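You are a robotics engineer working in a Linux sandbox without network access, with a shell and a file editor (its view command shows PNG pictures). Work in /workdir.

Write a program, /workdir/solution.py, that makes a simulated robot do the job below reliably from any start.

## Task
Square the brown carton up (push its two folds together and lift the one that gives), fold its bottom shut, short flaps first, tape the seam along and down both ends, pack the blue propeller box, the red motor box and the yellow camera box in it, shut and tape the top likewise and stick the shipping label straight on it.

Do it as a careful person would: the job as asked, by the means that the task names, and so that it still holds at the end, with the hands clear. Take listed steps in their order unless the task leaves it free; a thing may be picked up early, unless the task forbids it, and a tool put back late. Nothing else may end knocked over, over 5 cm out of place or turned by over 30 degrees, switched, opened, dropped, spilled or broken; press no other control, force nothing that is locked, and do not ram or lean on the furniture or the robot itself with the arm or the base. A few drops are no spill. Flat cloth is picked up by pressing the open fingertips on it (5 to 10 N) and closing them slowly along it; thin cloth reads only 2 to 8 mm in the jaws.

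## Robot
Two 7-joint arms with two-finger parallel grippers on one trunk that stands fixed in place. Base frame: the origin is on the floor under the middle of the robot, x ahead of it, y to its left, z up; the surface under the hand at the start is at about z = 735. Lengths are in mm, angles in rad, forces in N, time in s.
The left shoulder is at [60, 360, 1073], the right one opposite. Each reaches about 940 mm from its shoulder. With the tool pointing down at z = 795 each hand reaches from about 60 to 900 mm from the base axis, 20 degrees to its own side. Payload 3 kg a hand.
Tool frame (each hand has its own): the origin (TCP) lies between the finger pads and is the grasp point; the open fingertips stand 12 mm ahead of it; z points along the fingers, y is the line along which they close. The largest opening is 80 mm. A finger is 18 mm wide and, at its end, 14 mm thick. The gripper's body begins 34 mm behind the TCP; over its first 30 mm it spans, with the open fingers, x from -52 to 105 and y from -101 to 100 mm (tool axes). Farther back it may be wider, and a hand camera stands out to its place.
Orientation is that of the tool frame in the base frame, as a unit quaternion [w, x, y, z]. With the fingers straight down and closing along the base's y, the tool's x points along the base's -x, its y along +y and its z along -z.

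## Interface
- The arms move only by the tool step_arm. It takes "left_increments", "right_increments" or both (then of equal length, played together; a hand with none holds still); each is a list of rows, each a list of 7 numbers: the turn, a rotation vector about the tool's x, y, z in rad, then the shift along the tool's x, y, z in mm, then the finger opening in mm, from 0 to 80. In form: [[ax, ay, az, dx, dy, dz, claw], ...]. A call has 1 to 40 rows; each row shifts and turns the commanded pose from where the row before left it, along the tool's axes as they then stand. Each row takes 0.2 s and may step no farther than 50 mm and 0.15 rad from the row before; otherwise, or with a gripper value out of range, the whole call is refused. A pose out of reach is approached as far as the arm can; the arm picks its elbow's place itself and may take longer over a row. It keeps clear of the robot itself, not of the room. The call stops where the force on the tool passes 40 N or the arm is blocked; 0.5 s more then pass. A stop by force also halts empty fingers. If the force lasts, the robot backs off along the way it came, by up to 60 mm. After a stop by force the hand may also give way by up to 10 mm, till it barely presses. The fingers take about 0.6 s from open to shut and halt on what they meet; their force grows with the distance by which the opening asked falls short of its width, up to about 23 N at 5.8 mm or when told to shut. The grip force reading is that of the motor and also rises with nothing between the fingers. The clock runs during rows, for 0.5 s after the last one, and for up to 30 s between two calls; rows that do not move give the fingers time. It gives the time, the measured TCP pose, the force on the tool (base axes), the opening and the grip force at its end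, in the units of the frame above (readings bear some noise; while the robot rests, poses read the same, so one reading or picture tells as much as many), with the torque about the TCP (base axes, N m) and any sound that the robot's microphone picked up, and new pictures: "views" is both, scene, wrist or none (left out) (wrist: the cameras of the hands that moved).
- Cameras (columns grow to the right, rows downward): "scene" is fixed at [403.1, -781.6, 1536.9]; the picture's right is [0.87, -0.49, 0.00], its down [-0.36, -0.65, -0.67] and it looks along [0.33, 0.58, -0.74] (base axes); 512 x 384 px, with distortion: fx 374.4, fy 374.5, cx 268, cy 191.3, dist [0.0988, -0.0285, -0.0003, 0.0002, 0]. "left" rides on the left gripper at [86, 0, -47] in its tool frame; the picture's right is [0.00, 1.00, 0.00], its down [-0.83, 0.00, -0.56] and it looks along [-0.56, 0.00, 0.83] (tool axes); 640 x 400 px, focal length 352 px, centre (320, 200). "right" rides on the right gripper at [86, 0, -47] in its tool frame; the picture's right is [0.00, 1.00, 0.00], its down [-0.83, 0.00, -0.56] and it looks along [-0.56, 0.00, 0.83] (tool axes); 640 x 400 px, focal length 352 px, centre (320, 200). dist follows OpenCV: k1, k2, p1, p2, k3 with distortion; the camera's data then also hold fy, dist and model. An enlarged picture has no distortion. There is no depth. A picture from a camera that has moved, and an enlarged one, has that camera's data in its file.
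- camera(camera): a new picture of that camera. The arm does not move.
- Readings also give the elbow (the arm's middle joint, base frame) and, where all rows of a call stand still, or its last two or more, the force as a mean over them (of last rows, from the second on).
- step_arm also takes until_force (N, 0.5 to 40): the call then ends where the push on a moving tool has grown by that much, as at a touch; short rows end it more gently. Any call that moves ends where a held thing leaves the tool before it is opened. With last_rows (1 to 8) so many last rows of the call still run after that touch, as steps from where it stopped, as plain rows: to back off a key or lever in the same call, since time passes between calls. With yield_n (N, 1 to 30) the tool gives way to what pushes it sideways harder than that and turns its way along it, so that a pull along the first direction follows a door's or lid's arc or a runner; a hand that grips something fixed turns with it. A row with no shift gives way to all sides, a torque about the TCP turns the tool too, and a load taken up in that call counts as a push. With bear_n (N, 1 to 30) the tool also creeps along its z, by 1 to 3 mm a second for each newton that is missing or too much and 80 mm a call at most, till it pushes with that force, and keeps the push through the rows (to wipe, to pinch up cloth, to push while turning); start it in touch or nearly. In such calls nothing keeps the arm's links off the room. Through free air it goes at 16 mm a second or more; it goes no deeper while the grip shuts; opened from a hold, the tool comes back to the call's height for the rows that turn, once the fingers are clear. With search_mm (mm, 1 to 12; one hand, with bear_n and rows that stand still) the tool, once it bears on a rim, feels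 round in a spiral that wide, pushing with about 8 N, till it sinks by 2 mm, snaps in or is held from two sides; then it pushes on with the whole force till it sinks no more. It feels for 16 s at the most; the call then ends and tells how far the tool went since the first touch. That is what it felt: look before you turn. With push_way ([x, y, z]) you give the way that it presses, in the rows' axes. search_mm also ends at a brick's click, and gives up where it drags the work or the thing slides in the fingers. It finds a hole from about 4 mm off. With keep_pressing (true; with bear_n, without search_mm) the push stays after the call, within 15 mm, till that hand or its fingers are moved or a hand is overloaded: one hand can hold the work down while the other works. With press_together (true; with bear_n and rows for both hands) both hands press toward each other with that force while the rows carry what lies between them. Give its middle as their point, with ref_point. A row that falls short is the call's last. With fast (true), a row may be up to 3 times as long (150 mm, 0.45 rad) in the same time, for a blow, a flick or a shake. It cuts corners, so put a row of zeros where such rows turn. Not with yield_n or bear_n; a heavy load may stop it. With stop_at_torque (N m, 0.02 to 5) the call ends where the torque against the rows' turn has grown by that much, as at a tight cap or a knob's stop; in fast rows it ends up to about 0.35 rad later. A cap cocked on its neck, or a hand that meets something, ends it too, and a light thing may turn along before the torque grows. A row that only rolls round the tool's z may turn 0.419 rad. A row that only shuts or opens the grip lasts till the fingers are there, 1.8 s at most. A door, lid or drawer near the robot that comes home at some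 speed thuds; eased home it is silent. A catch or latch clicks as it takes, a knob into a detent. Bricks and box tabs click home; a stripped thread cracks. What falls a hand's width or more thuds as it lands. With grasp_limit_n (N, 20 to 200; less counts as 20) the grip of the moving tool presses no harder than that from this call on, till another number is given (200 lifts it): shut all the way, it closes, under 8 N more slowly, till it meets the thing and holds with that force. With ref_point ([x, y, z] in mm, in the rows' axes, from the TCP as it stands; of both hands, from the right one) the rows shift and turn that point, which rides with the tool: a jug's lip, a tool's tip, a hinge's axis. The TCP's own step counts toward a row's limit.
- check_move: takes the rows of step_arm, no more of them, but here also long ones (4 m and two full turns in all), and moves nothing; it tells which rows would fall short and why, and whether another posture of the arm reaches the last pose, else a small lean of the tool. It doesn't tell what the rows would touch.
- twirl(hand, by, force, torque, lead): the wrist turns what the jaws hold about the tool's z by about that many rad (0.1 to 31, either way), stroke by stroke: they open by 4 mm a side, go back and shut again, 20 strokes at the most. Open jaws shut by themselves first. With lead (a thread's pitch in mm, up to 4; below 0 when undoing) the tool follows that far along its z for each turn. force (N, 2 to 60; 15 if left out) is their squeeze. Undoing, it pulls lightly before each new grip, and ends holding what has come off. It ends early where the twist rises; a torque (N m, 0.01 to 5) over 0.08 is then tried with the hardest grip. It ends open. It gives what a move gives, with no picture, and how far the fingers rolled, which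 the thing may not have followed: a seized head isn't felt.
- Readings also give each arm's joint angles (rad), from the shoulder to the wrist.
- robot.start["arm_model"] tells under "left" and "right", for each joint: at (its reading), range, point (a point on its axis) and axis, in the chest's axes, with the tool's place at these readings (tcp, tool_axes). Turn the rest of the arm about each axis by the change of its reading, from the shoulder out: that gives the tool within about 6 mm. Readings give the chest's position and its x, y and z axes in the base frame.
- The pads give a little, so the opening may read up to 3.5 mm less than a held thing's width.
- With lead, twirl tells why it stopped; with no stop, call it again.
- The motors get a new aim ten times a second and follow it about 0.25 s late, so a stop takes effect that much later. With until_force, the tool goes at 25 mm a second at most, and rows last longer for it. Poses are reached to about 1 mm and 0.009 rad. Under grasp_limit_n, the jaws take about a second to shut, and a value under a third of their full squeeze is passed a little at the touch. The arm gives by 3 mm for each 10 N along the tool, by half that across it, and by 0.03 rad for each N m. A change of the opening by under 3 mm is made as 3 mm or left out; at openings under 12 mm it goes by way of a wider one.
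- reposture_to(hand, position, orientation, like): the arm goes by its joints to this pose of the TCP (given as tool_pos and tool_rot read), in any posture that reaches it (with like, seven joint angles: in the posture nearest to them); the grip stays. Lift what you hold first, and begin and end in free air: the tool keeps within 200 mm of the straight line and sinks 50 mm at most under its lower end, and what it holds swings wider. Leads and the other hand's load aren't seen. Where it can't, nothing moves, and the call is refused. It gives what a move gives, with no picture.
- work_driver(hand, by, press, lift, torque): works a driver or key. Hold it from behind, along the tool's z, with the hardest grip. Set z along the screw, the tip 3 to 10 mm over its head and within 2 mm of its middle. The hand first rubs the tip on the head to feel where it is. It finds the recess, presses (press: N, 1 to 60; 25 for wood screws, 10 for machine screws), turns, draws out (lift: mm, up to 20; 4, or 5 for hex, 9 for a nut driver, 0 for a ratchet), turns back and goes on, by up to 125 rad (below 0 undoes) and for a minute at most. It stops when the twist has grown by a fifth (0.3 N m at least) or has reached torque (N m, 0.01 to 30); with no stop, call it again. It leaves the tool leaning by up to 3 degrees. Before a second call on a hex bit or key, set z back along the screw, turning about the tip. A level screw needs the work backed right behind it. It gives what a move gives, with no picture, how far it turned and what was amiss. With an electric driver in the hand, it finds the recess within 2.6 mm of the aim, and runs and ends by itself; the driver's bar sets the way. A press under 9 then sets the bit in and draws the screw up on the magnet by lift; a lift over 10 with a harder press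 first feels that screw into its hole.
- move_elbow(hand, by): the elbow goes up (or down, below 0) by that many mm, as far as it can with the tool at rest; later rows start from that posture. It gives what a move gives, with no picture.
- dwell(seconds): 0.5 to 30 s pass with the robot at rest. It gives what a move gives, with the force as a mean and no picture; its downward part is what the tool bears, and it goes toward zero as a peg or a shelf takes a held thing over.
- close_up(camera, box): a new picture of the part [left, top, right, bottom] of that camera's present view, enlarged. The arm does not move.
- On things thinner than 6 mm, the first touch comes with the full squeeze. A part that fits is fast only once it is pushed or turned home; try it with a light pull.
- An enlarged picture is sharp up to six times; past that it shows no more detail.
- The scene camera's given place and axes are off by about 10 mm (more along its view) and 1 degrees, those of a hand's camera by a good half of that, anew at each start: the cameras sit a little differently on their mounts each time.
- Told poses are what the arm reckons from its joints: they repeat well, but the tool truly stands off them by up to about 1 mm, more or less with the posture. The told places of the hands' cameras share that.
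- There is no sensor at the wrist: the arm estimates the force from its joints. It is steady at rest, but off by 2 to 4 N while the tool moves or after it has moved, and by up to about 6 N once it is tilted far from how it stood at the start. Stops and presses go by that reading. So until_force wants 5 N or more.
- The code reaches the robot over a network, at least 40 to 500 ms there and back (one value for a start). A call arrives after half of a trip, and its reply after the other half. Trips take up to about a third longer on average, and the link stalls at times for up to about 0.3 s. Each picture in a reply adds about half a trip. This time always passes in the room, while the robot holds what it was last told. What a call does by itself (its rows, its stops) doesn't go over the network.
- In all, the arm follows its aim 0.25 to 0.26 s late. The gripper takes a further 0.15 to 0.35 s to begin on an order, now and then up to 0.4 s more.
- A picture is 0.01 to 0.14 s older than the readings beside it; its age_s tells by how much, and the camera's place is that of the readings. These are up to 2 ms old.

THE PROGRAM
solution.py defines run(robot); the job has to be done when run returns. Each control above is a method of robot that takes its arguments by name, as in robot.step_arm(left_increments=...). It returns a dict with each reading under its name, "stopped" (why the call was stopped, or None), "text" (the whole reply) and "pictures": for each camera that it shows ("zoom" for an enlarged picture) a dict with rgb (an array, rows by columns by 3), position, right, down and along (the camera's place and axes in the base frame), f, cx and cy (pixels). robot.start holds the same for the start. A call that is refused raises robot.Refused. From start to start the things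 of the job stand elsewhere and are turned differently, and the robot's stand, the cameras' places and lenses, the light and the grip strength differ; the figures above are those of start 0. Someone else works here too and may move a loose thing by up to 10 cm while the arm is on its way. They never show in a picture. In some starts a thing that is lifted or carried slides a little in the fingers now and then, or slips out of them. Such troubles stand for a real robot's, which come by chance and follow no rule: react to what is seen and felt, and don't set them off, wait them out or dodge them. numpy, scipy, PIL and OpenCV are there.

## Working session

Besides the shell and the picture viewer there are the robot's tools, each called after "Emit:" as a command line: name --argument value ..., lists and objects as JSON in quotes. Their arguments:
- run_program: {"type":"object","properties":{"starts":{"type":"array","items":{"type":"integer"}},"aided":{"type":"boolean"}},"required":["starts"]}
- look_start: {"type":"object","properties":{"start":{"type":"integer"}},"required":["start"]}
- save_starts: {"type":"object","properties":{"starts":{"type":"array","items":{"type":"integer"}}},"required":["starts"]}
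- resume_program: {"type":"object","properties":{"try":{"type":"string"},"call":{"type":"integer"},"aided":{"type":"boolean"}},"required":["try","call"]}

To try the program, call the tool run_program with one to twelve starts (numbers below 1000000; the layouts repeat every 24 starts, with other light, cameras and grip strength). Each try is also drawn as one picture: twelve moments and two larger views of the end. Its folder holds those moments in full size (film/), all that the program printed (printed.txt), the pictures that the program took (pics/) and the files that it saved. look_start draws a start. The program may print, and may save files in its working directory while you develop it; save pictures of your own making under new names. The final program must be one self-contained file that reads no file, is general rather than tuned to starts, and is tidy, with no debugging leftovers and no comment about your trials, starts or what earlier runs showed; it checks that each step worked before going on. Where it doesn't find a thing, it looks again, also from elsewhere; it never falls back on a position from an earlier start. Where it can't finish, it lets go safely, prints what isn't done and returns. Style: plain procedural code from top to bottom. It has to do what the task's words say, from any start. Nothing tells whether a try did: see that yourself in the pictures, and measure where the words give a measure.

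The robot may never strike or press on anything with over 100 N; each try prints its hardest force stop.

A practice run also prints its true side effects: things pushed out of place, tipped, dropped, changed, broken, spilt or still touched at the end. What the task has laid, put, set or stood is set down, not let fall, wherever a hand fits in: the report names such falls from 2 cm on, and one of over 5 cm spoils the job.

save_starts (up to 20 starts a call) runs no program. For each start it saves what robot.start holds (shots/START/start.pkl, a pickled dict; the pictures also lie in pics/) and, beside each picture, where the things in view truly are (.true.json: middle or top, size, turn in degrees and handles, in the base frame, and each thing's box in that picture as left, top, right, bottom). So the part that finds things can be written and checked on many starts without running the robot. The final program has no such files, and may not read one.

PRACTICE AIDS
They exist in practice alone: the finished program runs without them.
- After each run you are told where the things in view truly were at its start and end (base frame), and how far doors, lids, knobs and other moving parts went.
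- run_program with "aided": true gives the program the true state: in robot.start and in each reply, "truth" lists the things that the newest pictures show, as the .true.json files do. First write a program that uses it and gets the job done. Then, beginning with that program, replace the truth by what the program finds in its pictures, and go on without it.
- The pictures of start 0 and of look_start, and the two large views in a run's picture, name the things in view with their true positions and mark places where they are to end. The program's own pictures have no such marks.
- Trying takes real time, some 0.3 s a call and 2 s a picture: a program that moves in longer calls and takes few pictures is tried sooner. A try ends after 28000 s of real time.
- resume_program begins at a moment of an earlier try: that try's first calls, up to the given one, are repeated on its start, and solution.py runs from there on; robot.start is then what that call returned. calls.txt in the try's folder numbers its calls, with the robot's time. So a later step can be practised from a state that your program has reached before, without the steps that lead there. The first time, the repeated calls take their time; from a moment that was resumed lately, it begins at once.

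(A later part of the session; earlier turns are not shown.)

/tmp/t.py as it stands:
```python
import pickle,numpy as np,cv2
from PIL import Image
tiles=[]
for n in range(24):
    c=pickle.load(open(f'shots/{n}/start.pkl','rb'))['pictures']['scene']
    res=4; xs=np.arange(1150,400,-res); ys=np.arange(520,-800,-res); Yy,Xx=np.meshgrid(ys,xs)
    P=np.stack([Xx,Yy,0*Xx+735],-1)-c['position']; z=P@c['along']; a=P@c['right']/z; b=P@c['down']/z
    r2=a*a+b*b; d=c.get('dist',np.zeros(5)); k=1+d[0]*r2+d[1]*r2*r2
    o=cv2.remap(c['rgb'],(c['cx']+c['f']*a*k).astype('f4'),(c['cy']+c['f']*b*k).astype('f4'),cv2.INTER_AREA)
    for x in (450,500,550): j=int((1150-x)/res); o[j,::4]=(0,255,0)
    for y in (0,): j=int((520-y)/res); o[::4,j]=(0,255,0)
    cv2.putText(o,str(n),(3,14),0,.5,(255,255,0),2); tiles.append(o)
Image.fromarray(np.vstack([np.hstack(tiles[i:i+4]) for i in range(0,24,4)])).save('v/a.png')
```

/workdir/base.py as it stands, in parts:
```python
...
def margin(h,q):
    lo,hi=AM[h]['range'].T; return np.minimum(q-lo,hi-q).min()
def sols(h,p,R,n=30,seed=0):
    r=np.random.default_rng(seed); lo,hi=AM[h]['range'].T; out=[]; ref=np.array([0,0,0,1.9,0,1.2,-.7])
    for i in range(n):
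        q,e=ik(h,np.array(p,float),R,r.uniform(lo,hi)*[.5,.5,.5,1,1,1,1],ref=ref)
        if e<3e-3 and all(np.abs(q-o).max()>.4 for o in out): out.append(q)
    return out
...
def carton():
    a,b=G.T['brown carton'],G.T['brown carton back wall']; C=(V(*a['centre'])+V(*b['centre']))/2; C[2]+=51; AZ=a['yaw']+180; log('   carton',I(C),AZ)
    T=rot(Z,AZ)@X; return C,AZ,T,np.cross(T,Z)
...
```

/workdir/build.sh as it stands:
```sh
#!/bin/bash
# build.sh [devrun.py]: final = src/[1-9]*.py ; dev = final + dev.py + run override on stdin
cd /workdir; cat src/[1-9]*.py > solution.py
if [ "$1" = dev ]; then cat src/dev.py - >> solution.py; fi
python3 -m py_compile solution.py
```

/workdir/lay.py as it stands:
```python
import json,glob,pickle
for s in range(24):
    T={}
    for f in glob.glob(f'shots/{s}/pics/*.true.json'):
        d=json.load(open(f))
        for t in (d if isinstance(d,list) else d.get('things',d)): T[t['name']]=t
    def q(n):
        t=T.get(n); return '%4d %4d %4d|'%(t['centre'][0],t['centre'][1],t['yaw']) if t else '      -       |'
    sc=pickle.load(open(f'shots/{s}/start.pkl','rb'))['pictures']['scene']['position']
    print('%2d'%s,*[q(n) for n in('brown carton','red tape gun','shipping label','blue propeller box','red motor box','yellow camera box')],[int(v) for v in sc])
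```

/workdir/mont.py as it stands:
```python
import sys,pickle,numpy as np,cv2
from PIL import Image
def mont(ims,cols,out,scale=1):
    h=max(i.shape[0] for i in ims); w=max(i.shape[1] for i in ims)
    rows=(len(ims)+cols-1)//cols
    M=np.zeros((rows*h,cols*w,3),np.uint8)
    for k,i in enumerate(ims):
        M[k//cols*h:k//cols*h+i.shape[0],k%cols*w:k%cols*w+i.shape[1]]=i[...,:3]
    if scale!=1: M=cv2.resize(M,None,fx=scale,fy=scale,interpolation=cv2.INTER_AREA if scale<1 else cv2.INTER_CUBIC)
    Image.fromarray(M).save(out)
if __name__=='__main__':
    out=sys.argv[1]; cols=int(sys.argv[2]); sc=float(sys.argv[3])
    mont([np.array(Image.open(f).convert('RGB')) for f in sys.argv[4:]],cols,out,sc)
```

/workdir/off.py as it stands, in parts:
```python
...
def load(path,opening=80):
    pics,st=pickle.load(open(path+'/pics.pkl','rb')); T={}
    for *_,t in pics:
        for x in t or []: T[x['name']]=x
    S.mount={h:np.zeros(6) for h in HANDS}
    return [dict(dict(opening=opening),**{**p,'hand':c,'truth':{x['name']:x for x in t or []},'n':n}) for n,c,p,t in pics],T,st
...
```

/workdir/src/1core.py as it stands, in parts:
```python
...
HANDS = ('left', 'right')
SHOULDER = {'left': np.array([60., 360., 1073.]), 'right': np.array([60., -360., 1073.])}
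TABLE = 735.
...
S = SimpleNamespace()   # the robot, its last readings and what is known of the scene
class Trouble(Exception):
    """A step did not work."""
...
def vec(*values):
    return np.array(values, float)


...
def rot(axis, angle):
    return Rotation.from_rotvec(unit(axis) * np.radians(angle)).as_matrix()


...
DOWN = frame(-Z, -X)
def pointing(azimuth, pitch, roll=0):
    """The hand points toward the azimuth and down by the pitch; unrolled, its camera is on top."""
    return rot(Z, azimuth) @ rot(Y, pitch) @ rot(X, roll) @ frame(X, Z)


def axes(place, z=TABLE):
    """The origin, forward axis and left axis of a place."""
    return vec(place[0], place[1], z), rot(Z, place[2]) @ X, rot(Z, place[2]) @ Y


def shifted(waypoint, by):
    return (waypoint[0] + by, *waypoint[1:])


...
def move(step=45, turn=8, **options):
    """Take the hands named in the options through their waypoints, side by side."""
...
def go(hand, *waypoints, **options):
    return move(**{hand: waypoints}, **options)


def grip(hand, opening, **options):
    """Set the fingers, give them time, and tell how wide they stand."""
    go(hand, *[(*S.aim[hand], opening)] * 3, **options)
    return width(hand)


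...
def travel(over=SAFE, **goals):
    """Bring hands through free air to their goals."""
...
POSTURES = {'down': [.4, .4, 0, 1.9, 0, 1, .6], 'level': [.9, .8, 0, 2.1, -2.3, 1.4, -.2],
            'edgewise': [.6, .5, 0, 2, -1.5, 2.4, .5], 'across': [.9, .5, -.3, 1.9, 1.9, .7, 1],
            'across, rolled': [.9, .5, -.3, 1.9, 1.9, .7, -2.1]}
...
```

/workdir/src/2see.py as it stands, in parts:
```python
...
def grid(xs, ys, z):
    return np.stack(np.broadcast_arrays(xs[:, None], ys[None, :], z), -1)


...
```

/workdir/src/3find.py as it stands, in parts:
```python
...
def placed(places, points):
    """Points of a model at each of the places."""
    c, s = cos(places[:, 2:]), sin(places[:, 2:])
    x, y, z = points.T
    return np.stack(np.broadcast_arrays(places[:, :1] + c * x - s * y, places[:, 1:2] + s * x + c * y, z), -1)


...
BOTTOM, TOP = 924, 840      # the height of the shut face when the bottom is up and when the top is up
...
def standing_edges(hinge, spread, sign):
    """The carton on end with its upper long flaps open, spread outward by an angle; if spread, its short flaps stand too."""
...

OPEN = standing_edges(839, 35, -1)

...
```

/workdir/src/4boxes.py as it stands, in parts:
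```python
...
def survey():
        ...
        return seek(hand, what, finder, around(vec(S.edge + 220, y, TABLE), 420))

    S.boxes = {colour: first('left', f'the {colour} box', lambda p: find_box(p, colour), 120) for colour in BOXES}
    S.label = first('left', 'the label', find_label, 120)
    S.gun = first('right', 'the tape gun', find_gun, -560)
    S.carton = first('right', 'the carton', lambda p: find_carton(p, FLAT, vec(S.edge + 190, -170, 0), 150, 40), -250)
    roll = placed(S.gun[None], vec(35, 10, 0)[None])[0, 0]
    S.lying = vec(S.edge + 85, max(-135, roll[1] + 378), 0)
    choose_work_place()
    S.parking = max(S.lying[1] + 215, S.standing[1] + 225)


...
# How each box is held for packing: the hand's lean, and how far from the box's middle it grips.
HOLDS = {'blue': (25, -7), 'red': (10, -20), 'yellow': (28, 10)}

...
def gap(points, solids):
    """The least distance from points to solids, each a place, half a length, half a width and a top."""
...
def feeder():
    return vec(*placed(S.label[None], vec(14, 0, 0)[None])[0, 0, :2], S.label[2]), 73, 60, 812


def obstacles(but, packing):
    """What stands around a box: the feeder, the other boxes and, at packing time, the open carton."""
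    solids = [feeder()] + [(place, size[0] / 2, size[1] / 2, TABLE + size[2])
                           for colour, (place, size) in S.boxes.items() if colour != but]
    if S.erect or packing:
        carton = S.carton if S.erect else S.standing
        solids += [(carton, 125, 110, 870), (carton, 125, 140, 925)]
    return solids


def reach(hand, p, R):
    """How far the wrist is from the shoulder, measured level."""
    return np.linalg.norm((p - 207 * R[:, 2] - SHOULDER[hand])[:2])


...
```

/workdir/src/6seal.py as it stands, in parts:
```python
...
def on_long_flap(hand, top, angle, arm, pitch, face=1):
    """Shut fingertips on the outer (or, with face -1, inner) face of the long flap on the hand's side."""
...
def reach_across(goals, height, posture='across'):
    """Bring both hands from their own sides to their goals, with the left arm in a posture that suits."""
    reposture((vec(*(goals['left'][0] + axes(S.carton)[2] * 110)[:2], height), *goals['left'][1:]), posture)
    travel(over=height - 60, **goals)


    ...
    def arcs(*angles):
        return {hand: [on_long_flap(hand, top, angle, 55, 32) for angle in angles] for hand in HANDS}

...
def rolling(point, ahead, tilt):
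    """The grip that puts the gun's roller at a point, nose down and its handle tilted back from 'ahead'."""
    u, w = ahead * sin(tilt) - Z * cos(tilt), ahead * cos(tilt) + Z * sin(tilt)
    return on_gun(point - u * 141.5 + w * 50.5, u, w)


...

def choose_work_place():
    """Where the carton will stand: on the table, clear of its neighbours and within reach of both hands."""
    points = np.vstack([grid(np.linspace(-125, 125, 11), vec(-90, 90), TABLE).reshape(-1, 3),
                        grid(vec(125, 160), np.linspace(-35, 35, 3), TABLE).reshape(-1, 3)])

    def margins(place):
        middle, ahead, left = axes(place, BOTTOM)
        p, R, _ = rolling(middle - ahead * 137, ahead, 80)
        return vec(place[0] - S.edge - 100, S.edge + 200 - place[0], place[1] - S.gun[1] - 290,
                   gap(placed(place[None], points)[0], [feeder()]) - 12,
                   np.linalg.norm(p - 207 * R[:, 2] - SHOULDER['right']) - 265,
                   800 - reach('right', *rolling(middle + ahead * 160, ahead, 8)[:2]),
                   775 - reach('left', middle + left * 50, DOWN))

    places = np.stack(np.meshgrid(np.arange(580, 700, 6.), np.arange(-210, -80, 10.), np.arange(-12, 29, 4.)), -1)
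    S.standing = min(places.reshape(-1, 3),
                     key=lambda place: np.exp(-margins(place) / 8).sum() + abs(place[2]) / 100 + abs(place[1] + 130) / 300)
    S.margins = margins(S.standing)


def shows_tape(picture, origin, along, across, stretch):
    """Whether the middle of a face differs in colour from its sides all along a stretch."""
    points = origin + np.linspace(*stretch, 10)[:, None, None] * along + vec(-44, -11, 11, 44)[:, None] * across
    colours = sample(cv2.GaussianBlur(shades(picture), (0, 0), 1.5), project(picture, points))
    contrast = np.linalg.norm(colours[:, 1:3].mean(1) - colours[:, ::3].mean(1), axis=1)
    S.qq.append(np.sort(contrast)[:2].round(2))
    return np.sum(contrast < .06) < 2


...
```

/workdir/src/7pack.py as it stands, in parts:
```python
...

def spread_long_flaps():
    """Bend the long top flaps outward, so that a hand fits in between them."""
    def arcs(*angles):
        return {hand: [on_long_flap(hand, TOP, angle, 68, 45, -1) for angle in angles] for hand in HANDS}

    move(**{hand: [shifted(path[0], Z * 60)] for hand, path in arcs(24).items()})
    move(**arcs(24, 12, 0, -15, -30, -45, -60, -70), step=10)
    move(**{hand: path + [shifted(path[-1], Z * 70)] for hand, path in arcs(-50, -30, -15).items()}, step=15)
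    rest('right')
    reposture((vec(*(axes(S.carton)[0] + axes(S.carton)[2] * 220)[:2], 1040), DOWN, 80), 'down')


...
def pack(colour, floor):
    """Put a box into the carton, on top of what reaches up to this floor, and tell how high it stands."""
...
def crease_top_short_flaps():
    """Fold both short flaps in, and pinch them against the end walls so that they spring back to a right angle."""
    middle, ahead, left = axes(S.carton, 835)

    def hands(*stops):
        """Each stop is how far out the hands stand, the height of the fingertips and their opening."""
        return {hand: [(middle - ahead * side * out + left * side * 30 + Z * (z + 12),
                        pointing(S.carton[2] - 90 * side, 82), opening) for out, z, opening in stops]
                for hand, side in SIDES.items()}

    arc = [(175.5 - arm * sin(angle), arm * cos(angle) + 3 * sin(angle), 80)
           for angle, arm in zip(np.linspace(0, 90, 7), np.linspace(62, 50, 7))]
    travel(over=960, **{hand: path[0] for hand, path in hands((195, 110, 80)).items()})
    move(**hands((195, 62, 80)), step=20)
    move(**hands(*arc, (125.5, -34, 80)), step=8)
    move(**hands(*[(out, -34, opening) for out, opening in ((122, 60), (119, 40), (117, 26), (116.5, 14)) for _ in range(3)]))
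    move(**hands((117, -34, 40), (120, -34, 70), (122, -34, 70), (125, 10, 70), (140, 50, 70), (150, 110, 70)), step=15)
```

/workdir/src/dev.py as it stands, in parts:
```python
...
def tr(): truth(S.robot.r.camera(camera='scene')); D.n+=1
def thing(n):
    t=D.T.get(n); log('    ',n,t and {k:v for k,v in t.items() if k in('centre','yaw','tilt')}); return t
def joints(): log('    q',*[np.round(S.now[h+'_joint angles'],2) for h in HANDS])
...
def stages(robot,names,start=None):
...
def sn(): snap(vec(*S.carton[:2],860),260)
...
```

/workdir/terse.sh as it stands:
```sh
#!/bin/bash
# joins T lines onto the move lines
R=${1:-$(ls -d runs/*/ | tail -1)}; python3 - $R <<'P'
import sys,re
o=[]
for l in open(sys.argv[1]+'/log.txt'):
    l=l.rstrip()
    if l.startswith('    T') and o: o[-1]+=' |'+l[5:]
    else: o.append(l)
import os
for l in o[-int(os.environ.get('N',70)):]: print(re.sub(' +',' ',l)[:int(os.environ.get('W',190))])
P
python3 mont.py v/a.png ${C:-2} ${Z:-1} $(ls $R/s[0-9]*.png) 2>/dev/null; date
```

```bash
cd /workdir && python3 lay.py; cat t_place.py; ls data; cat t.py
```

```text
 0  684 -241  -96|       -       |  878    0 -126|  612  -20 -173|  739  -19 -115|  750  112 -165| [403, -781, 1536]
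 1  757 -221  -87|       -       |  793  194 -119|  660  210  -57|  752   32  -54|  621   -5  -22| [355, -838, 1898]
 2  644  -67 -102|       -       |  827  158  -86|  605  216 -162|  745  240   98|  720  127 -100| [215, -747, 1843]
 3  714 -214  -76|       -       |  905   75  -80|  715  295  -14|  731   94  -92|  832  205  123| [-183, -1063, 1963]
 4  668  -87  -97|       -       |  889  118  -64|  633  307   -3|  739  189   23|  583  119   40| [527, 591, 1567]
 5  770 -228  -95|       -       |  846   39 -103|  734    2  -73|  630  151 -101|  588   17   58| [503, -774, 1529]
 6  662 -179  -77|  703 -563    7|  797   54  -66|  734  244   18|  624  128   19|  570   34   71| [318, -1049, 1628]
 7  761 -243  -94|       -       |  820   94  -98|  628   91   17|  591  -53  -67|  647  246  -56| [106, -685, 1928]
 8  705  -70  -90|  719 -488    5|  805  185  -90|  747  333   92|  651  280 -178|  554  326  -17| [428, 784, 1394]
 9  673 -100  -67|       -       |  831   68 -101|  635  159 -178|  725   86 -168|  760  256 -148| [184, 449, 1909]
10  644 -124  -97|  738 -514    6|  790   82  -96|  600  280  -41|  602   73  123|  514   61 -106| [103, 897, 1503]
11  768 -254 -116|       -       |  875  -15 -113|  788  166  133|  738  -37   -7|  629  122   58| [466, -649, 1624]
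12       -       |  659 -662   -2|  809  -38  -74|  628  103   33|  564    0    4|  672  -52 -147| [-17, -647, 1494]
13  655 -108  -82|       -       |  839  268 -115|  729  350   99|  688  127 -167|  629  311  160| [486, 757, 1906]
14  670 -109  -82|  816 -506    9|  869  242  -99|  717  350  -14|  773  227 -104|  685   93   79| [448, 856, 1673]
15  755 -220  -90|       -       |  855   35  -90|  728  207   57|  734  -30   20|  643  -22 -180| [537, 402, 1654]
16  706 -152  -94|       -       |  834  176  -93|  648  326  -60|  661  101  -20|  586   23  173| [242, -667, 1405]
17  748 -165  -95|       -       |  857   89  -90|  729  311  167|  659  141  101|  725   28   15| [382, -1179, 2078]
18  624 -235  -91|       -       |  836   65  -76|  755  -64    5|  724  120   85|  632   44   -6| [-82, -863, 1565]
19  684 -137 -121|       -       |  752  120  -97|  490   69   89|  598  295 -165|  572  103 -160| [339, -770, 1362]
20  589 -142  -81|       -       |  814   70 -107|  582  205  156|  574   67   17|  587  319   66| [338, -625, 1592]
21  655 -220  -90|       -       |  755   35  -90|  566  212 -164|  514   53  -21|  568  -56  165| [214, -693, 1531]
22  705 -220  -90|       -       |  805   35  -90|  623  155  154|  572  -21   67|  694  -42  152| [489, -652, 1650]
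23  618 -203  -72|       -       |  824   45  -87|  586  126 -121|  646  248 -165|  632  -15 -123| [550, -737, 1584]
import json,numpy as np,solution as s
np.set_printoptions(suppress=True,precision=0,linewidth=200)
for k in range(24):
    T={}
    for c in('scene','left','right'):
        for t in json.load(open(f'shots/{k}/pics/000_{c}.true.json'))['things']: T[t['name']]=t
    g=T['red tape gun']; l=T['shipping label']
    s.S.gun=s.vec(*g['centre'][:2],g['yaw']); s.S.label=s.vec(*l['centre'][:2],l['yaw']+90)
    b=[t for n,t in T.items() if 'board' in n or 'sheet' in n]
    import pickle,os
    E=json.load(open('edges.json'))[str(k)] if os.path.exists('edges.json') else None
    print(k,E,s.S.gun,s.S.label,[ (t['name'],t['centre']) for t in b][:1])
exec(open('off.py').read()); import kin
def test(place,turn,o,tilt,z,f=50):
    m,a,l=axes(place,z); R=rot(Z,place[2]+90+turn)@rot(Y,tilt)@DOWN; p=m+l*o; out=[]
    for q7 in(-3.3,1.8):
      for q3 in (-.5,0,.5):
        like=np.array([.6-q3*.7,.8,q3,1.4,0,.9,q7]); q,e=kin.ik('left',p,R,like,it=40,marg=.03)
        if e<3e-3:
            P=kin.fk('left',q)[2]; w=P[5]-m; d=np.hypot(w@l-(86.5+86*sin(f)),P[5][2]-839-86*cos(f))
            out.append((round(min(q[6]+3.648,2.077-q[6]),2),round(q[3],2),round(d),q3))
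    return [o for o in out if o[3]==0][:1] or out[:1]
for x,y in((590,-130),(625,-170),(625,-130),(660,-160),(660,-120)):
    for yaw in(-20,-10,0,10,20,30):
        print(x,y,yaw,*['%s'%(np.array(t[0]) if t else '-') for t in (test(vec(x,y,yaw),turn,13,10,778) for turn in(-10,10))],'| yel',*['%s'%(np.array(t[0]) if t else '-') for t in (test(vec(x,y,yaw),turn,-26,22,803) for turn in(-10,10))])
```

```bash
cd /workdir && ls data | head; for d in runs/*/; do if [ -f $d/mark_survey.pkl ]; then echo -n "$d "; fi; done; echo; cat > t.py <<'E'
import glob,pickle,numpy as np
np.set_printoptions(suppress=True,precision=0,linewidth=200)
L={}
for f in sorted(glob.glob('runs/*/mark_survey.pkl')):
    st=pickle.load(open(f,'rb'))[0]; k=int(f.split('start')[1].split('/')[0])%24
    if 'edge' in st and 'gun' in st: L[k]=st
for k,st in sorted(L.items()): print(k,round(st['edge']),st['end'],st['gun'],st['label'])
E
python3 t.py
```

```text
runs/037_start19/ 
19 463 446.0 [ 668. -484.    7.] [751. 120.  -7.]
```

```bash
cd /workdir && ls runs | tr '\n' ' '; cat > t.py <<'E'
import json,numpy as np
for k in range(24):
    T={}
    for c in('scene','left','right'):
        for t in json.load(open(f'shots/{k}/pics/000_{c}.true.json'))['things']: T[t['name']]=t
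    g=T.get('red tape gun'); l=T['shipping label']
    print(k,g and (g['centre'][:2],g['yaw']),l['centre'][:2],l['yaw']+90)
print(list(T))
E
python3 t.py
```

```text
002_start1 004_start8 005_start8 006_start8 007_start8 008_start8 009_start8 010_start8 011_start8 012_start8 013_start8 014_start8 015_start8 016_start8 017_start8 018_start8 019_start8 020_start8 021_start8 022_start8 023_start8 024_start8 025_start8 026_start8 027_start8 028_start8 029_start8 030_start8 031_start8 032_start8 033_start8 034_start8 035_start8 036_start12 036_start19 036_start20 036_start5 037_start19 038_start19 039_start19 040_start19 041_start19 042_start19 043_start19 044_start19 045_start19 046_start19 047_start19 048_start19 049_start19 050_start19 051_start19 052_start19 053_start19 054_start19 055_start19 056_start19 057_start19 058_start19 059_start1 059_start19 059_start2 060_start19 061_start19 062_start19 063_start19 064_start19 065_start19 066_start19 067_start19 068_start19 069_start19 0 None [878.0, 0.0] -36.0
1 None [793.0, 194.0] -29.0
2 None [827.0, 158.0] 4.0
3 None [905.0, 75.0] 10.0
4 None [889.0, 118.0] 26.0
5 None [846.0, 39.0] -13.0
6 ([703.0, -563.0], 7.0) [797.0, 54.0] 24.0
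7 None [820.0, 94.0] -8.0
8 ([719.0, -488.0], 5.0) [805.0, 185.0] 0.0
9 None [831.0, 68.0] -11.0
10 ([738.0, -514.0], 6.0) [790.0, 82.0] -6.0
11 None [875.0, -15.0] -23.0
12 ([659.0, -662.0], -2.0) [809.0, -38.0] 16.0
13 None [839.0, 268.0] -25.0
14 ([816.0, -506.0], 9.0) [869.0, 242.0] -9.0
15 None [855.0, 35.0] 0.0
16 None [834.0, 176.0] -3.0
17 None [857.0, 89.0] 0.0
18 None [836.0, 65.0] 14.0
19 None [752.0, 120.0] -7.0
20 None [814.0, 70.0] -17.0
21 None [755.0, 35.0] 0.0
22 None [805.0, 35.0] 0.0
23 None [824.0, 45.0] 3.0
['brown carton', 'blue propeller box', 'brown carton inside', 'red motor box', 'yellow camera box', 'shipping label', 'brown carton front bottom flap', 'brown carton back bottom flap', 'brown carton left bottom flap', 'brown carton back wall', 'brown carton left wall', 'brown carton front top flap', 'brown carton left top flap', 'brown carton back top flap', 'label feeder']
```

```bash
cd /workdir && cat > t.py <<'E'
exec(open('off.py').read()); import kin
for top in (BOTTOM,TOP):
  for y in(-130,-180):
    print('top',top,'y',y)
    for x in(570,590,610,630,660,680):
        o=[]
        for yaw in(-20,-15,-10,0,10,20):
            m,a,l=axes(vec(x,y,yaw),top); p,R,_=rolling(m-a*137,a,80)
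            o.append('%4d/%d'%(np.linalg.norm(p-207*R[:,2]-SHOULDER['right']),reach('right',*rolling(m+a*160,a,8)[:2])))
        print(x,*o)
m,a,l=axes(vec(600,-130,0),840); p,R,_=rolling(m-a*137,a,80); print(p,R,p-207*R[:,2])
E
python3 t.py
```

```text
top 924 y -130
570  209/592  183/612  164/632  157/669  191/703  250/733
590  218/612  194/632  178/652  174/689  210/723  268/752
610  229/632  207/652  193/672  192/709  229/743  287/772
630  241/652  221/672  208/692  211/729  247/763  305/792
660  261/682  243/702  233/722  239/759  276/793  333/822
680  275/702  259/722  250/742  258/779  295/812  352/842
top 924 y -180
570  169/594  149/614  139/633  154/668  205/700  271/728
590  181/614  163/634  155/653  172/688  222/720  288/747
610  194/634  178/654  172/673  190/708  240/740  305/767
630  208/654  194/674  189/693  209/728  258/760  322/787
660  230/684  219/704  216/723  237/758  286/790  349/817
680  246/704  236/724  234/743  256/778  304/810  367/837
top 840 y -130
570  251/592  230/612  215/632  210/669  236/703  286/733
590  259/612  239/632  226/652  223/689  252/723  302/752
610  268/632  249/652  237/672  237/709  267/743  319/772
630  278/652  261/672  250/692  252/729  284/763  335/792
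660  295/682  280/702  271/722  276/759  309/793  361/822
680  308/702  294/722  286/742  293/779  326/812  379/842
top 840 y -180
570  219/594  204/614  196/633  208/668  247/700  304/728
590  228/614  214/634  208/653  221/688  262/720  319/747
610  238/634  226/654  221/673  236/708  277/740  335/767
630  250/654  238/674  235/693  251/728  293/760  351/787
660  269/684  259/704  257/723  275/758  318/790  376/817
680  283/704  274/724  272/743  291/778  334/810  393/837
[ 290.07 -130.    904.51] [[-0.93  0.17  0.31]
 [ 0.32 -0.    0.95]
 [ 0.16  0.98 -0.06]] [ 225.39 -326.3   915.91]
```

```bash
cd /workdir && cat > t.py <<'E'
exec(open('off.py').read()); import kin
for top in (BOTTOM,):
  for y in(-100,-130,-160):
    print('top',top,'y',y)
    for x in(570,590,610,630,660,680):
        o=[]
        for yaw in(-40,-35,-30,-25,-20):
            m,a,l=axes(vec(x,y,yaw),top); p,R,_=rolling(m-a*137,a,80)
            o.append('%4d/%d/%d'%(np.linalg.norm(p-207*R[:,2]-SHOULDER['right']),reach('right',*rolling(m+a*160,a,8)[:2]),reach('left',m+l*88,pointing(yaw-90,14))))
        print(x,*o)
E
python3 t.py
```

```text
top 924 y -100
570  370/505/735  334/527/711  299/549/687  266/571/662  234/592/637
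590  376/525/754  340/547/730  306/569/706  273/591/681  243/612/656
610  383/545/773  347/567/749  313/589/725  281/611/700  252/632/675
630  390/565/792  355/587/768  322/609/744  291/631/719  263/652/694
660  403/595/821  369/617/797  337/639/773  307/661/748  281/682/723
680  413/615/840  379/637/816  348/659/792  319/681/768  295/702/743
top 924 y -130
570  342/505/745  306/527/721  272/549/696  239/571/672  209/592/646
590  348/525/764  313/547/740  279/569/715  247/591/690  218/612/665
610  356/545/783  321/567/759  287/589/734  256/611/709  229/632/684
630  364/565/802  329/587/778  297/609/753  267/631/728  241/652/703
660  378/595/830  344/617/806  313/639/782  284/661/757  261/682/732
680  388/615/849  355/637/825  324/659/801  297/681/776  275/702/751
top 924 y -160
570  314/508/757  279/530/732  245/551/707  213/572/682  185/593/657
590  321/528/775  286/549/751  253/571/726  222/592/701  195/613/676
610  329/547/794  294/569/769  262/591/745  232/612/719  207/633/694
630  338/567/812  304/589/788  272/611/763  244/632/738  220/653/713
660  352/597/840  320/619/816  289/641/791  263/662/766  242/683/741
680  363/617/859  331/639/835  302/661/810  277/682/785  257/703/760
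```

```bash
cd /workdir && ls runs/068_start19 runs/069_start19; grep -n "==" runs/068_start19/log.txt; tail -22 runs/068_start19/log.txt | cut -c1-200; grep -n -A12 "^def run" solution.py
```

```text
runs/068_start19:
calls.txt
film
film.png
log.txt
mark_flip.pkl
mark_spread.pkl
pics
pics.pkl
printed.txt
s01.png
s02.png
s03.png
solution.py

runs/069_start19:
calls.txt
film
film.png
log.txt
pics
pics.pkl
printed.txt
s01.png
solution.py
30:== flip call 192 t=461
48:== spread call 207 t=488
    T rbF=90
#201 r(420,-480,1090) e(0,0,0) F(2,1,0) g80  
    T
#203 l(557,-35,1041) e(1,1,1) F(1,1,1) g80  
    T
#205 l(509,71,1040) e(-47,107,0) F(1,0,0) g80  
   snap s02
    T
    T
   carton est [ 598. -130.   24.] q0.79 true front ([637.0, -209.0, 787.0], -156.0) back [559.0, -53.0, 787.0]
== spread call 207 t=488
#213 l(570,404,893) e(-1,0,1) F(0,0,1) g60 j7!-0.01  
#215 l(572,403,809) e(0,1,2) F(-1,-2,1) g60  
#216 l(572,401,807) e(0,-1,0) F(-1,-1,0) g60  
#217 l(572,402,762) e(0,-1,0) F(0,-1,1) g60  
#218 l(572,401,762) e(0,-1,0) F(0,-1,1) g39  
#219 l(572,401,791) e(0,-1,-1) F(0,-1,0) g39  
#220 l(573,395,984) e(-28,531,65) F(0,-1,1) g0 j7!0.10 stopped in row 6 (left hand): the held thing left the tool; the commanded pose is now the  
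FAIL Slipped('a thing slipped out of the fingers') [('packs', 1292), ('pack', 1134), ('travel', 187), ('move', 138)]
    q [-0.71 -0.11  0.69  2.58  0.39  0.23 -3.54] [ 0.38 -0.66 -0.62  2.53 -0.39  1.2   0.01]
   snap s03
    T
1368:def run(robot): stages(robot,[fix,'packs','tops'],'/workdir/runs/068_start19/mark_spread.pkl')
```

```bash
cd /workdir && python3 - <<'E'
import re
def sub(f,a,b):
    s=open(f).read(); assert s.count(a)==1,(f,a,s.count(a)); open(f,'w').write(s.replace(a,b))
s=open('src/6seal.py').read()
i=s.index('def choose_work_place'); j=s.index('def shows_tape')
s=s[:i]+'''def work_place(top, yaws):
    """Where the carton can be taped at this height: on the table, clear of its neighbours and within reach."""
    needs = [grid(np.linspace(-125, 125, 11), vec(-95, 100), TABLE), grid(vec(125, 160), vec(-35, 0, 35), TABLE)]
    if top == BOTTOM:   # room for the left hand to set it down after turning it over
        needs += [grid(np.linspace(-102, 102, 7), vec(130, 170, 210), TABLE), grid(vec(-45, 45), vec(250, 300, 350), TABLE)]
    points = np.vstack([need.reshape(-1, 3) for need in needs])

    def margins(place):
        middle, ahead, left = axes(place, top)
        p, R, _ = rolling(middle - ahead * 137, ahead, 80)
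        return vec(place[0] - S.edge - 100, S.edge + 200 - place[0], place[1] - S.gun[1] - 290,
                   gap(placed(place[None], points)[0], [feeder()]) - 10,
                   np.linalg.norm(p - 207 * R[:, 2] - SHOULDER['right']) - 265,
                   800 - reach('right', *rolling(middle + ahead * 160, ahead, 8)[:2]),
                   775 - reach('left', middle + left * 50, DOWN))

    places = np.stack(np.meshgrid(np.arange(580, 700, 6.), np.arange(-210, -80, 10.), yaws), -1).reshape(-1, 3)
    best = min(places, key=lambda place: np.exp(-margins(place) / 8).sum() + abs(place[2]) / 100 + abs(place[1] + 130) / 300)
    S.margins = margins(best)
    return best


'''+s[j:]
open('src/6seal.py','w').write(s)
sub('src/4boxes.py','''    choose_work_place()
''','''    S.standing, S.upright = work_place(BOTTOM, np.arange(-4, 29, 4.)), work_place(TOP, vec(-28, -24))
''')
sub('src/4boxes.py',"""{'blue': (25, -7), 'red': (10, -20), 'yellow': (28, 10)}""","""{'blue': (14, 11), 'red': (10, -22), 'yellow': (22, 10)}""")
sub('src/4boxes.py',"""        carton = S.carton if S.erect else S.standing
        solids += [(carton, 125, 110, 870), (carton, 125, 140, 925)]""","""        carton = S.carton if S.erect else S.upright
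        solids += [(carton, 125, 158, 900), (carton, 125, 88, 925)]""")
sub('src/3find.py',"OPEN = standing_edges(839, 35, -1)","OPEN = standing_edges(839, 49, -1)")
sub('src/7pack.py','''def spread_long_flaps():''','''def slide_round():
    """Take the upright carton by a long flap and slide it round to where the left hand can pack it."""
    def pinching(place, z, opening):
        middle, _, left = axes(place, z)
        return middle - left * 86.5, rot(Z, place[2]) @ DOWN, opening

    start = S.carton
    go('right', shifted(S.aim['right'], Z * 80), *[(S.aim['right'][0] + Z * 80, rot(axes(start)[2], -turn) @ S.aim['right'][1]) for turn in ()])
    travel(over=1000, right=pinching(start, 955, 50))
    go('right', pinching(start, 903, 50), step=15)
    if not 1 < grip('right', 0) < 7:
        raise Trouble('the long flap was missed')
    go('right', *[pinching(start + (S.upright - start) * share, 904, 0) for share in np.linspace(0, 1, 7)], step=15, turn=5)
    grip('right', 40)
    go('right', pinching(S.upright, 960, 40))
    S.carton = S.upright.copy()


def spread_long_flaps():''')
sub('src/7pack.py','''    go('right', shifted(S.aim['right'], Z * 80), *[(S.aim['right'][0] + Z * 80, rot(axes(start)[2], -turn) @ S.aim['right'][1]) for turn in ()])
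''','')
sub('src/7pack.py','''    move(**{hand: [shifted(path[0], Z * 60)] for hand, path in arcs(24).items()})
    move(**arcs(24, 12, 0, -15, -30, -45, -60, -70), step=10)
    move(**{hand: path + [shifted(path[-1], Z * 70)] for hand, path in arcs(-50, -30, -15).items()}, step=15)''','''    travel(over=960, **{hand: shifted(path[0], Z * 60) for hand, path in arcs(24).items()})
    move(**arcs(24, 12, 0, -15, -30, -45, -60, -75, -88, -97), step=10)
    move(**{hand: path + [shifted(path[-1], Z * 70)] for hand, path in arcs(-70, -50, -30).items()}, step=15)''')
E
cat > t.py <<'E'
exec(open('off.py').read())
for E,g,l in((463,(668,-484,7),(751,120,-7)),(460,(659,-662,-2),(809,-38,16)),(560,(760,-630,0),(846,39,-13)),(560,(770,-660,0),(875,-15,-23)),(560,(760,-650,0),(820,94,-8)),(560,(760,-630,0),(793,194,-29)),(510,(816,-506,9),(869,242,-9)),(460,(660,-630,0),(755,35,0)),(510,(719,-488,5),(805,185,0)),(510,(703,-563,7),(797,54,24))):
    S.edge=E; S.gun=vec(*g); S.label=vec(*l); t=time.time()
    a=work_place(BOTTOM,np.arange(-4,29,4.)); m=S.margins.round(); b=work_place(TOP,vec(-28,-24)); print(E,a,m,b,S.margins.round(),round(time.time()-t,1))
E
python3 t.py
```

```text
463 [ 598. -130.   24.] [35. 65. 64. 47. 38. 28. 93.] [ 622. -130.  -24.] [ 59.  41.  64.  96.  27. 173.  43.] 0.9
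460 [ 586. -170.   24.] [ 26.  74. 202.  23.  43.  45.  75.] [ 580. -130.  -28.] [ 20.  80. 242.  17.  32. 232.  72.] 0.9
560 [ 670. -150.    8.] [ 10.  90. 190.  12.  14.   5.  16.] [ 676. -100.  -24.] [ 16.  84. 240.  16.  76. 119.  16.] 1.0
560 [ 670. -140.    8.] [ 10.  90. 230.  13.  12.   4.  22.] [ 670. -120.  -24.] [ 10.  90. 250.   9.  60. 125.  10.] 0.9
560 [ 664. -160.    8.] [  4.  96. 200.  10.   9.  11.  15.] [682. -90. -24.] [ 22.  78. 270.  41.  87. 112.  16.] 0.9
560 [ 670. -140.    8.] [ 10.  90. 200.  30.  12.   4.  22.] [682. -90. -24.] [ 22.  78. 250. 127.  87. 112.  16.] 0.9
510 [ 634. -140.   16.] [ 24.  76.  76. 153.  22.  16.  55.] [ 640. -130.  -24.] [ 30.  70.  86. 250.  36. 155.  28.] 1.1
460 [ 586. -160.   24.] [ 26.  74. 180.  26.  39.  44.  82.] [ 598. -130.  -28.] [ 38.  62. 210.  31.  38. 214.  58.] 0.9
510 [ 634. -140.   16.] [24. 76. 58. 70. 22. 16. 55.] [ 640. -130.  -24.] [ 30.  70.  68. 166.  36. 155.  28.] 0.9
510 [ 634. -160.   16.] [ 24.  76. 113.  29.  28.  17.  42.] [ 640. -130.  -24.] [ 30.  70. 143.  38.  36. 155.  28.] 1.1
```

```bash
cd /workdir && cat > t.py <<'E'
exec(open('off.py').read()); import kin
def best(h,w):
    o=kin.sols(h,w[0],w[1],n=14); return [(np.round(q,1).tolist(),round(float(kin.margin(h,q)),2)) for q in o][:3]
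for c in ((622,-130,-24),(580,-130,-28),(682,-90,-24)):
    S.carton=vec(*c); print(c)
    for h in HANDS:
        for nm,w in (('fold0',on_long_flap(h,TOP,-60,55,32)),('fold1',on_long_flap(h,TOP,85,55,32)),('spr',on_long_flap(h,TOP,24,68,45,-1))):
            print(' ',h,nm,best(h,w))
E
python3 t.py; grep -n " q " runs/068_start19/log.txt; sed -n 1,45p runs/068_start19/log.txt | grep -v "^    T" | cut -c1-160
```

```text
(622, -130, -24)
  left fold0 [([0.1, 0.9, 0.2, 1.4, 0.9, 1.2, 1.0], 0.8)]
  left fold1 [([0.3, 0.9, 0.3, 1.4, 0.9, 1.1, 1.0], 0.8)]
  left spr [([0.3, 0.8, 0.2, 1.5, 0.8, 1.0, 1.2], 0.91)]
  right fold0 [([2.1, -1.1, -2.2, 2.0, -2.6, -0.4, -2.2], 0.13), ([-0.1, 0.3, 0.1, 2.4, 1.6, 0.9, 0.5], 0.62)]
  right fold1 [([-0.0, 0.4, 0.2, 2.2, 1.8, 0.7, 0.5], 0.8), ([1.9, -1.6, -2.0, 2.2, -1.5, 0.3, -3.5], 0.14), ([2.2, -1.0, -1.9, 2.3, 1.2, 0.0, 0.7], 0.58)]
  right spr [([-1.2, 1.1, 1.2, 2.3, -1.1, 0.2, -3.5], 0.1), ([0.1, 0.2, 0.1, 2.3, 1.5, 0.6, 0.9], 0.73), ([-0.7, 0.8, 0.9, 1.8, -2.8, -0.4, -1.5], 0.05)]
(580, -130, -28)
  left fold0 [([0.1, 0.9, 0.2, 1.5, 0.9, 1.2, 0.9], 0.86)]
  left fold1 [([0.3, 0.9, 0.3, 1.5, 0.9, 1.1, 0.9], 0.87)]
  left spr [([0.4, 0.7, 0.2, 1.6, 0.8, 1.0, 1.1], 0.98)]
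  right fold0 [([-0.1, 0.2, 0.0, 2.6, 1.8, 0.9, 0.4], 0.45), ([1.7, -1.4, -1.7, 2.4, 1.8, -0.4, -0.2], 0.18)]
  right fold1 [([-1.1, 1.2, 1.0, 2.2, -2.3, -0.1, -2.5], 0.48), ([0.0, 0.3, 0.2, 2.4, 2.0, 0.7, 0.4], 0.65), ([2.3, -1.0, -2.3, 2.4, -1.1, -0.4, -3.5], 0.12)]
  right spr [([-1.2, 0.9, 1.2, 2.5, -1.3, 0.1, -3.3], 0.38), ([0.1, 0.1, 0.2, 2.4, 1.6, 0.5, 0.8], 0.59), ([1.8, -1.2, -1.9, 2.4, -1.5, 0.3, -3.2], 0.49)]
(682, -90, -24)
  left fold0 [([0.1, 1.1, 0.3, 1.0, 0.8, 1.4, 1.1], 0.6)]
  left fold1 [([0.2, 1.1, 0.3, 1.1, 0.8, 1.2, 1.1], 0.66)]
  left spr [([0.3, 0.9, 0.2, 1.2, 0.7, 1.2, 1.2], 0.82)]
  right fold0 [([-0.1, 0.4, 0.2, 2.2, 1.7, 0.8, 0.6], 0.82), ([2.1, -0.9, -2.0, 2.3, 1.0, 0.2, 0.9], 0.74)]
  right fold1 [([-0.0, 0.6, 0.3, 2.0, 1.7, 0.6, 0.7], 1.02)]
  right spr [([-1.0, 1.1, 1.2, 2.1, -1.0, 0.3, -3.6], 0.07), ([0.1, 0.4, 0.2, 2.1, 1.4, 0.5, 1.1], 0.95)]
57:    q [-0.71 -0.11  0.69  2.58  0.39  0.23 -3.54] [ 0.38 -0.66 -0.62  2.53 -0.39  1.2   0.01]
#166 r(655,-283,1044) e(0,-1,1) F(-1,-1,-2) g80  
#168 r(654,-282,1043) e(-1,0,0) F(-1,-1,-2) g80  
#170 r(654,-282,1043) e(0,0,0) F(-1,-1,0) g80  
#172 l(532,-13,1080) e(0,0,0) F(1,1,2) g80  
#174 l(488,104,1080) e(-44,117,0) F(0,0,0) g80  
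#175 l(533,2,1023) e(1,0,0) F(0,1,1) g80 r(648,-268,1023) e(0,0,0) F(0,-1,0) g80  
#177 l(548,-30,854) e(2,0,0) F(0,1,1) g80 r(635,-235,854) e(0,1,0) F(0,-1,1) g80  
#179 l(552,-39,854) e(0,5,0) F(-6,12,2) g80 r(631,-228,854) e(3,-7,0) F(6,-12,-1) g80  
#181 l(552,-40,915) e(-1,5,-3) F(-5,14,0) g80 r(631,-228,918) e(3,-7,0) F(5,-14,-2) g80  
#183 l(558,-37,916) e(0,5,-2) F(-6,13,0) g80 r(640,-225,918) e(3,-7,1) F(7,-15,-2) g80  
#185 l(559,-37,824) e(0,5,-1) F(-6,13,0) g80 r(641,-225,826) e(4,-7,1) F(6,-12,0) g80  
#187 l(555,-30,810) e(2,-1,0) F(0,2,1) g80 r(643,-231,811) e(0,0,1) F(1,0,0) g80  
#189 l(533,18,964) e(1,0,1) F(0,1,0) g80 r(664,-278,963) e(0,0,0) F(-1,-1,1) g80  
   snap s01
   carton est [ 598. -130.   24.] q0.79 true front ([636.0, -208.0, 787.0], -156.0) back [560.0, -52.0, 787.0]
== flip call 192 t=461
#193 l(574,-73,967) e(1,0,0) F(0,1,1) g0 r(624,-188,967) e(1,-1,0) F(0,0,0) g0  
#195 l(536,12,881) e(2,0,2) F(1,-1,5) g0 r(662,-272,880) e(1,0,1) F(-2,2,6) g0  
#197 l(558,-35,985) e(1,0,0) F(1,2,0) g0 r(640,-224,984) e(1,0,0) F(1,0,0) g0  
#199 r(418,-479,1088) e(-2,1,-2) F(3,1,0) g80  
#201 r(420,-480,1090) e(0,0,0) F(2,1,0) g80  
#203 l(557,-35,1041) e(1,1,1) F(1,1,1) g80  
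#205 l(509,71,1040) e(-47,107,0) F(1,0,0) g80  
   snap s02
```

```bash
cd /workdir && python3 - <<'E'
def sub(f,a,b):
    s=open(f).read(); assert s.count(a)==1,(f,a,s.count(a)); open(f,'w').write(s.replace(a,b))
sub('src/7pack.py','''        return {hand: [(middle - ahead * side * out + left * side * 30 + Z * (z + 12),
                        pointing(S.carton[2] - 90 * side, 82), opening) for out, z, opening in stops]''','''        return {hand: [(middle - ahead * side * out + Z * (z + 12),
                        rot(Z, S.carton[2] - 90 * side) @ rot(Y, 8) @ DOWN, opening) for out, z, opening in stops]''')
sub('src/7pack.py',"middle, ahead, left = axes(S.carton, 835)","middle, ahead, _ = axes(S.carton, 835)")
E
./build.sh dev <<'E'
def fix(): S.erect=True; S.parking=123; S.upright=vec(622,-130,-24)
def slide(): slide_round(); tr(); spread_long_flaps(); joints(); tr(); sn()
def blue(): S.floor=pack('blue',738.5); thing('blue propeller box'); sn()
def others(): pack('red',S.floor); thing('red motor box'); pack('yellow',S.floor); thing('yellow camera box'); sn()
def run(robot): stages(robot,[fix,'slide','blue','others'],'/workdir/runs/068_start19/mark_flip.pkl')
E
```

```text
(no output)
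```

Emit:
resume_program --try "068_start19" --call 192 --aided true

```text
start 19: the program ran to its end; ended at 488 s after 9 calls; force stops 0; side effects: none; picture: runs/070_start19/film.png
truly, at the start (base frame, mm): brown carton middle [684.0, -137.0, 737.0], turned -121.0 degrees; blue propeller box middle [490.0, 69.0, 750.0], turned 89.0 degrees; brown carton inside top [646.0, -114.0, 823.0], turned -121.0 degrees; red motor box middle [598.0, 295.0, 752.0], turned -165.0 degrees; yellow camera box middle [572.0, 103.0, 752.0], turned -160.0 degrees; shipping label middle [752.0, 120.0, 810.0], turned -97.0 degrees; brown carton back bottom flap middle [515.0, -233.0, 747.0], turned to 0.0 degrees (shut 90.0, open 0.0); brown carton right bottom flap middle [500.0, -265.0, 740.0], turned to -0.0 degrees (shut 90.0, open 0.0); brown carton back wall middle [596.0, -282.0, 747.0], turned to 178.0 degrees (shut 90.0, open 0.0); label feeder middle [778.0, 117.0, 772.0], turned -97.0 degrees; brown carton right wall middle [577.0, -312.0, 740.0], turned to 2.0 degrees (shut 90.0, open 0.0); brown carton front bottom flap middle [604.0, -88.0, 737.0], turned to 0.0 degrees (shut 90.0, open 0.0); brown carton left bottom flap middle [625.0, -60.0, 744.0], turned to 0.0 degrees (shut 90.0, open 0.0); brown carton left wall middle [702.0, -107.0, 744.0], turned to 2.0 degrees (shut 90.0, open 0.0); brown carton back top flap middle [676.0, -331.0, 747.0], turned to 0.0 degrees (shut 90.0, open 0.0); brown carton right top flap middle [654.0, -359.0, 740.0], turned to -0.0 degrees (shut 90.0, open 0.0)
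truly, at the end (base frame, mm): brown carton middle [590.0, -210.0, 787.0], turned 156.0 degrees; blue propeller box middle [564.0, 403.0, 750.0], turned 180.0 degrees; brown carton inside top [625.0, -131.0, 743.0], turned 156.0 degrees; red motor box middle [598.0, 295.0, 752.0], turned -165.0 degrees; yellow camera box middle [729.0, 266.0, 752.0], turned -180.0 degrees; shipping label middle [752.0, 120.0, 810.0], turned -97.0 degrees; brown carton front top flap middle [590.0, -210.0, 881.0], turned to -0.3 degrees (shut 90.0, open 0.0); brown carton back top flap middle [655.0, -49.0, 881.0], turned to -0.1 degrees (shut 90.0, open 0.0); brown carton right top flap middle [511.0, -80.0, 877.0], turned to -0.0 degrees (shut 90.0, open 0.0); brown carton left top flap middle [734.0, -179.0, 877.0], turned to 0.0 degrees (shut 90.0, open 0.0); brown carton back wall middle [655.0, -49.0, 787.0], turned to 92.3 degrees (shut 90.0, open 0.0); brown carton right wall middle [511.0, -80.0, 787.0], turned to 87.7 degrees (shut 90.0, open 0.0); brown carton left wall middle [734.0, -179.0, 787.0], turned to 87.7 degrees (shut 90.0, open 0.0); brown carton front bottom flap middle [608.0, -170.0, 737.0], turned to 90.1 degrees (shut 90.0, open 0.0); brown carton right bottom flap middle [551.0, -96.0, 741.0], turned to 89.9 degrees (shut 90.0, open 0.0); brown carton back bottom flap middle [637.0, -88.0, 737.0], turned to 90.1 degrees (shut 90.0, open 0.0)
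truly, parts that move: brown carton back bottom flap turns from 90 (shut) to 0 (open) degrees: 0 at the start, 0 to 90.3 on the way, 90.1 at the end; brown carton right bottom flap turns from 90 (shut) to 0 (open) degrees: -0 at the start, -0 to 90 on the way, 89.9 at the end; brown carton back wall turns from 90 (shut) to 0 (open) degrees: 178 at the start, 92.3 to 178 on the way, 92.3 at the end; brown carton right wall turns from 90 (shut) to 0 (open) degrees: 2 at the start, 2 to 87.7 on the way, 87.7 at the end; brown carton front bottom flap turns from 90 (shut) to 0 (open) degrees: 0 at the start, 0 to 90.2 on the way, 90.1 at the end; brown carton left bottom flap turns from 90 (shut) to 0 (open) degrees: 0 at the start, 0 to 90.1 on the way, 89.9 at the end; brown carton left wall turns from 90 (shut) to 0 (open) degrees: 2 at the start, 2 to 87.7 on the way, 87.7 at the end; brown carton back top flap turns from 90 (shut) to 0 (open) degrees: 0 at the start, -0.1 to 0.8 on the way, -0.1 at the end
```

```bash
cd /workdir && N=110 W=150 C=3 ./terse.sh
```

```text
#193 r(634,-209,955) e(0,0,0) F(1,-1,2) g50
#194 r(633,-209,904) e(0,0,0) F(1,0,0) g50
#195 r(633,-209,903) e(0,0,0) F(1,0,0) g3
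#196 r(587,-209,904) e(0,0,0) F(1,-1,3) g3
#197 r(587,-209,904) e(1,0,0) F(1,-1,3) g40
#198 r(587,-208,961) e(0,1,1) F(1,0,-1) g40 | (590,-210,787,156,90) bbF=90 fbF=90 lbF=90 lW=88 rbF=90
#200 l(591,-27,966) e(-56,46,-1) F(1,1,2) g0 j6!0.01 r(597,-187,967) e(0,0,1) F(0,-2,0) g0
FAIL OutOfReach('a pose is out of reach') [('slide', 1379), ('spread_long_flaps', 1174), ('travel', 193), ('move', 147)]
 q [-0.37 1.15 1.25 1.45 2.85 -0.57 2.03] [ 1. 0.15 -0.79 2.32 1.41 0.71 1.08]
 snap s01 |
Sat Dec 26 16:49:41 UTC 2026
```

```bash
cd /workdir && python3 - <<'E'
def sub(f,a,b):
    s=open(f).read(); assert s.count(a)==1,(f,a,s.count(a)); open(f,'w').write(s.replace(a,b))
sub('src/7pack.py','''    travel(over=960, **{hand: shifted(path[0], Z * 60) for hand, path in arcs(24).items()})''','''    reach_across({hand: shifted(path[0], Z * 60) for hand, path in arcs(24).items()}, 1030)''')
sub('src/1core.py',"'across': [.9, .5, -.3, 1.9, 1.9, .7, 1]","'across': [.6, .7, -.1, 1.7, 1.4, .9, 1]")
E
./build.sh dev <<'E'
def fix(): S.erect=True; S.parking=123; S.upright=vec(622,-130,-24)
def slide(): slide_round(); tr(); spread_long_flaps(); joints(); tr(); sn()
def blue(): S.floor=pack('blue',738.5); thing('blue propeller box'); sn()
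def others(): pack('red',S.floor); thing('red motor box'); pack('yellow',S.floor); thing('yellow camera box'); sn()
def run(robot): stages(robot,[fix,'slide','blue','others'],'/workdir/runs/068_start19/mark_flip.pkl')
E
```

```text
(no output)
```

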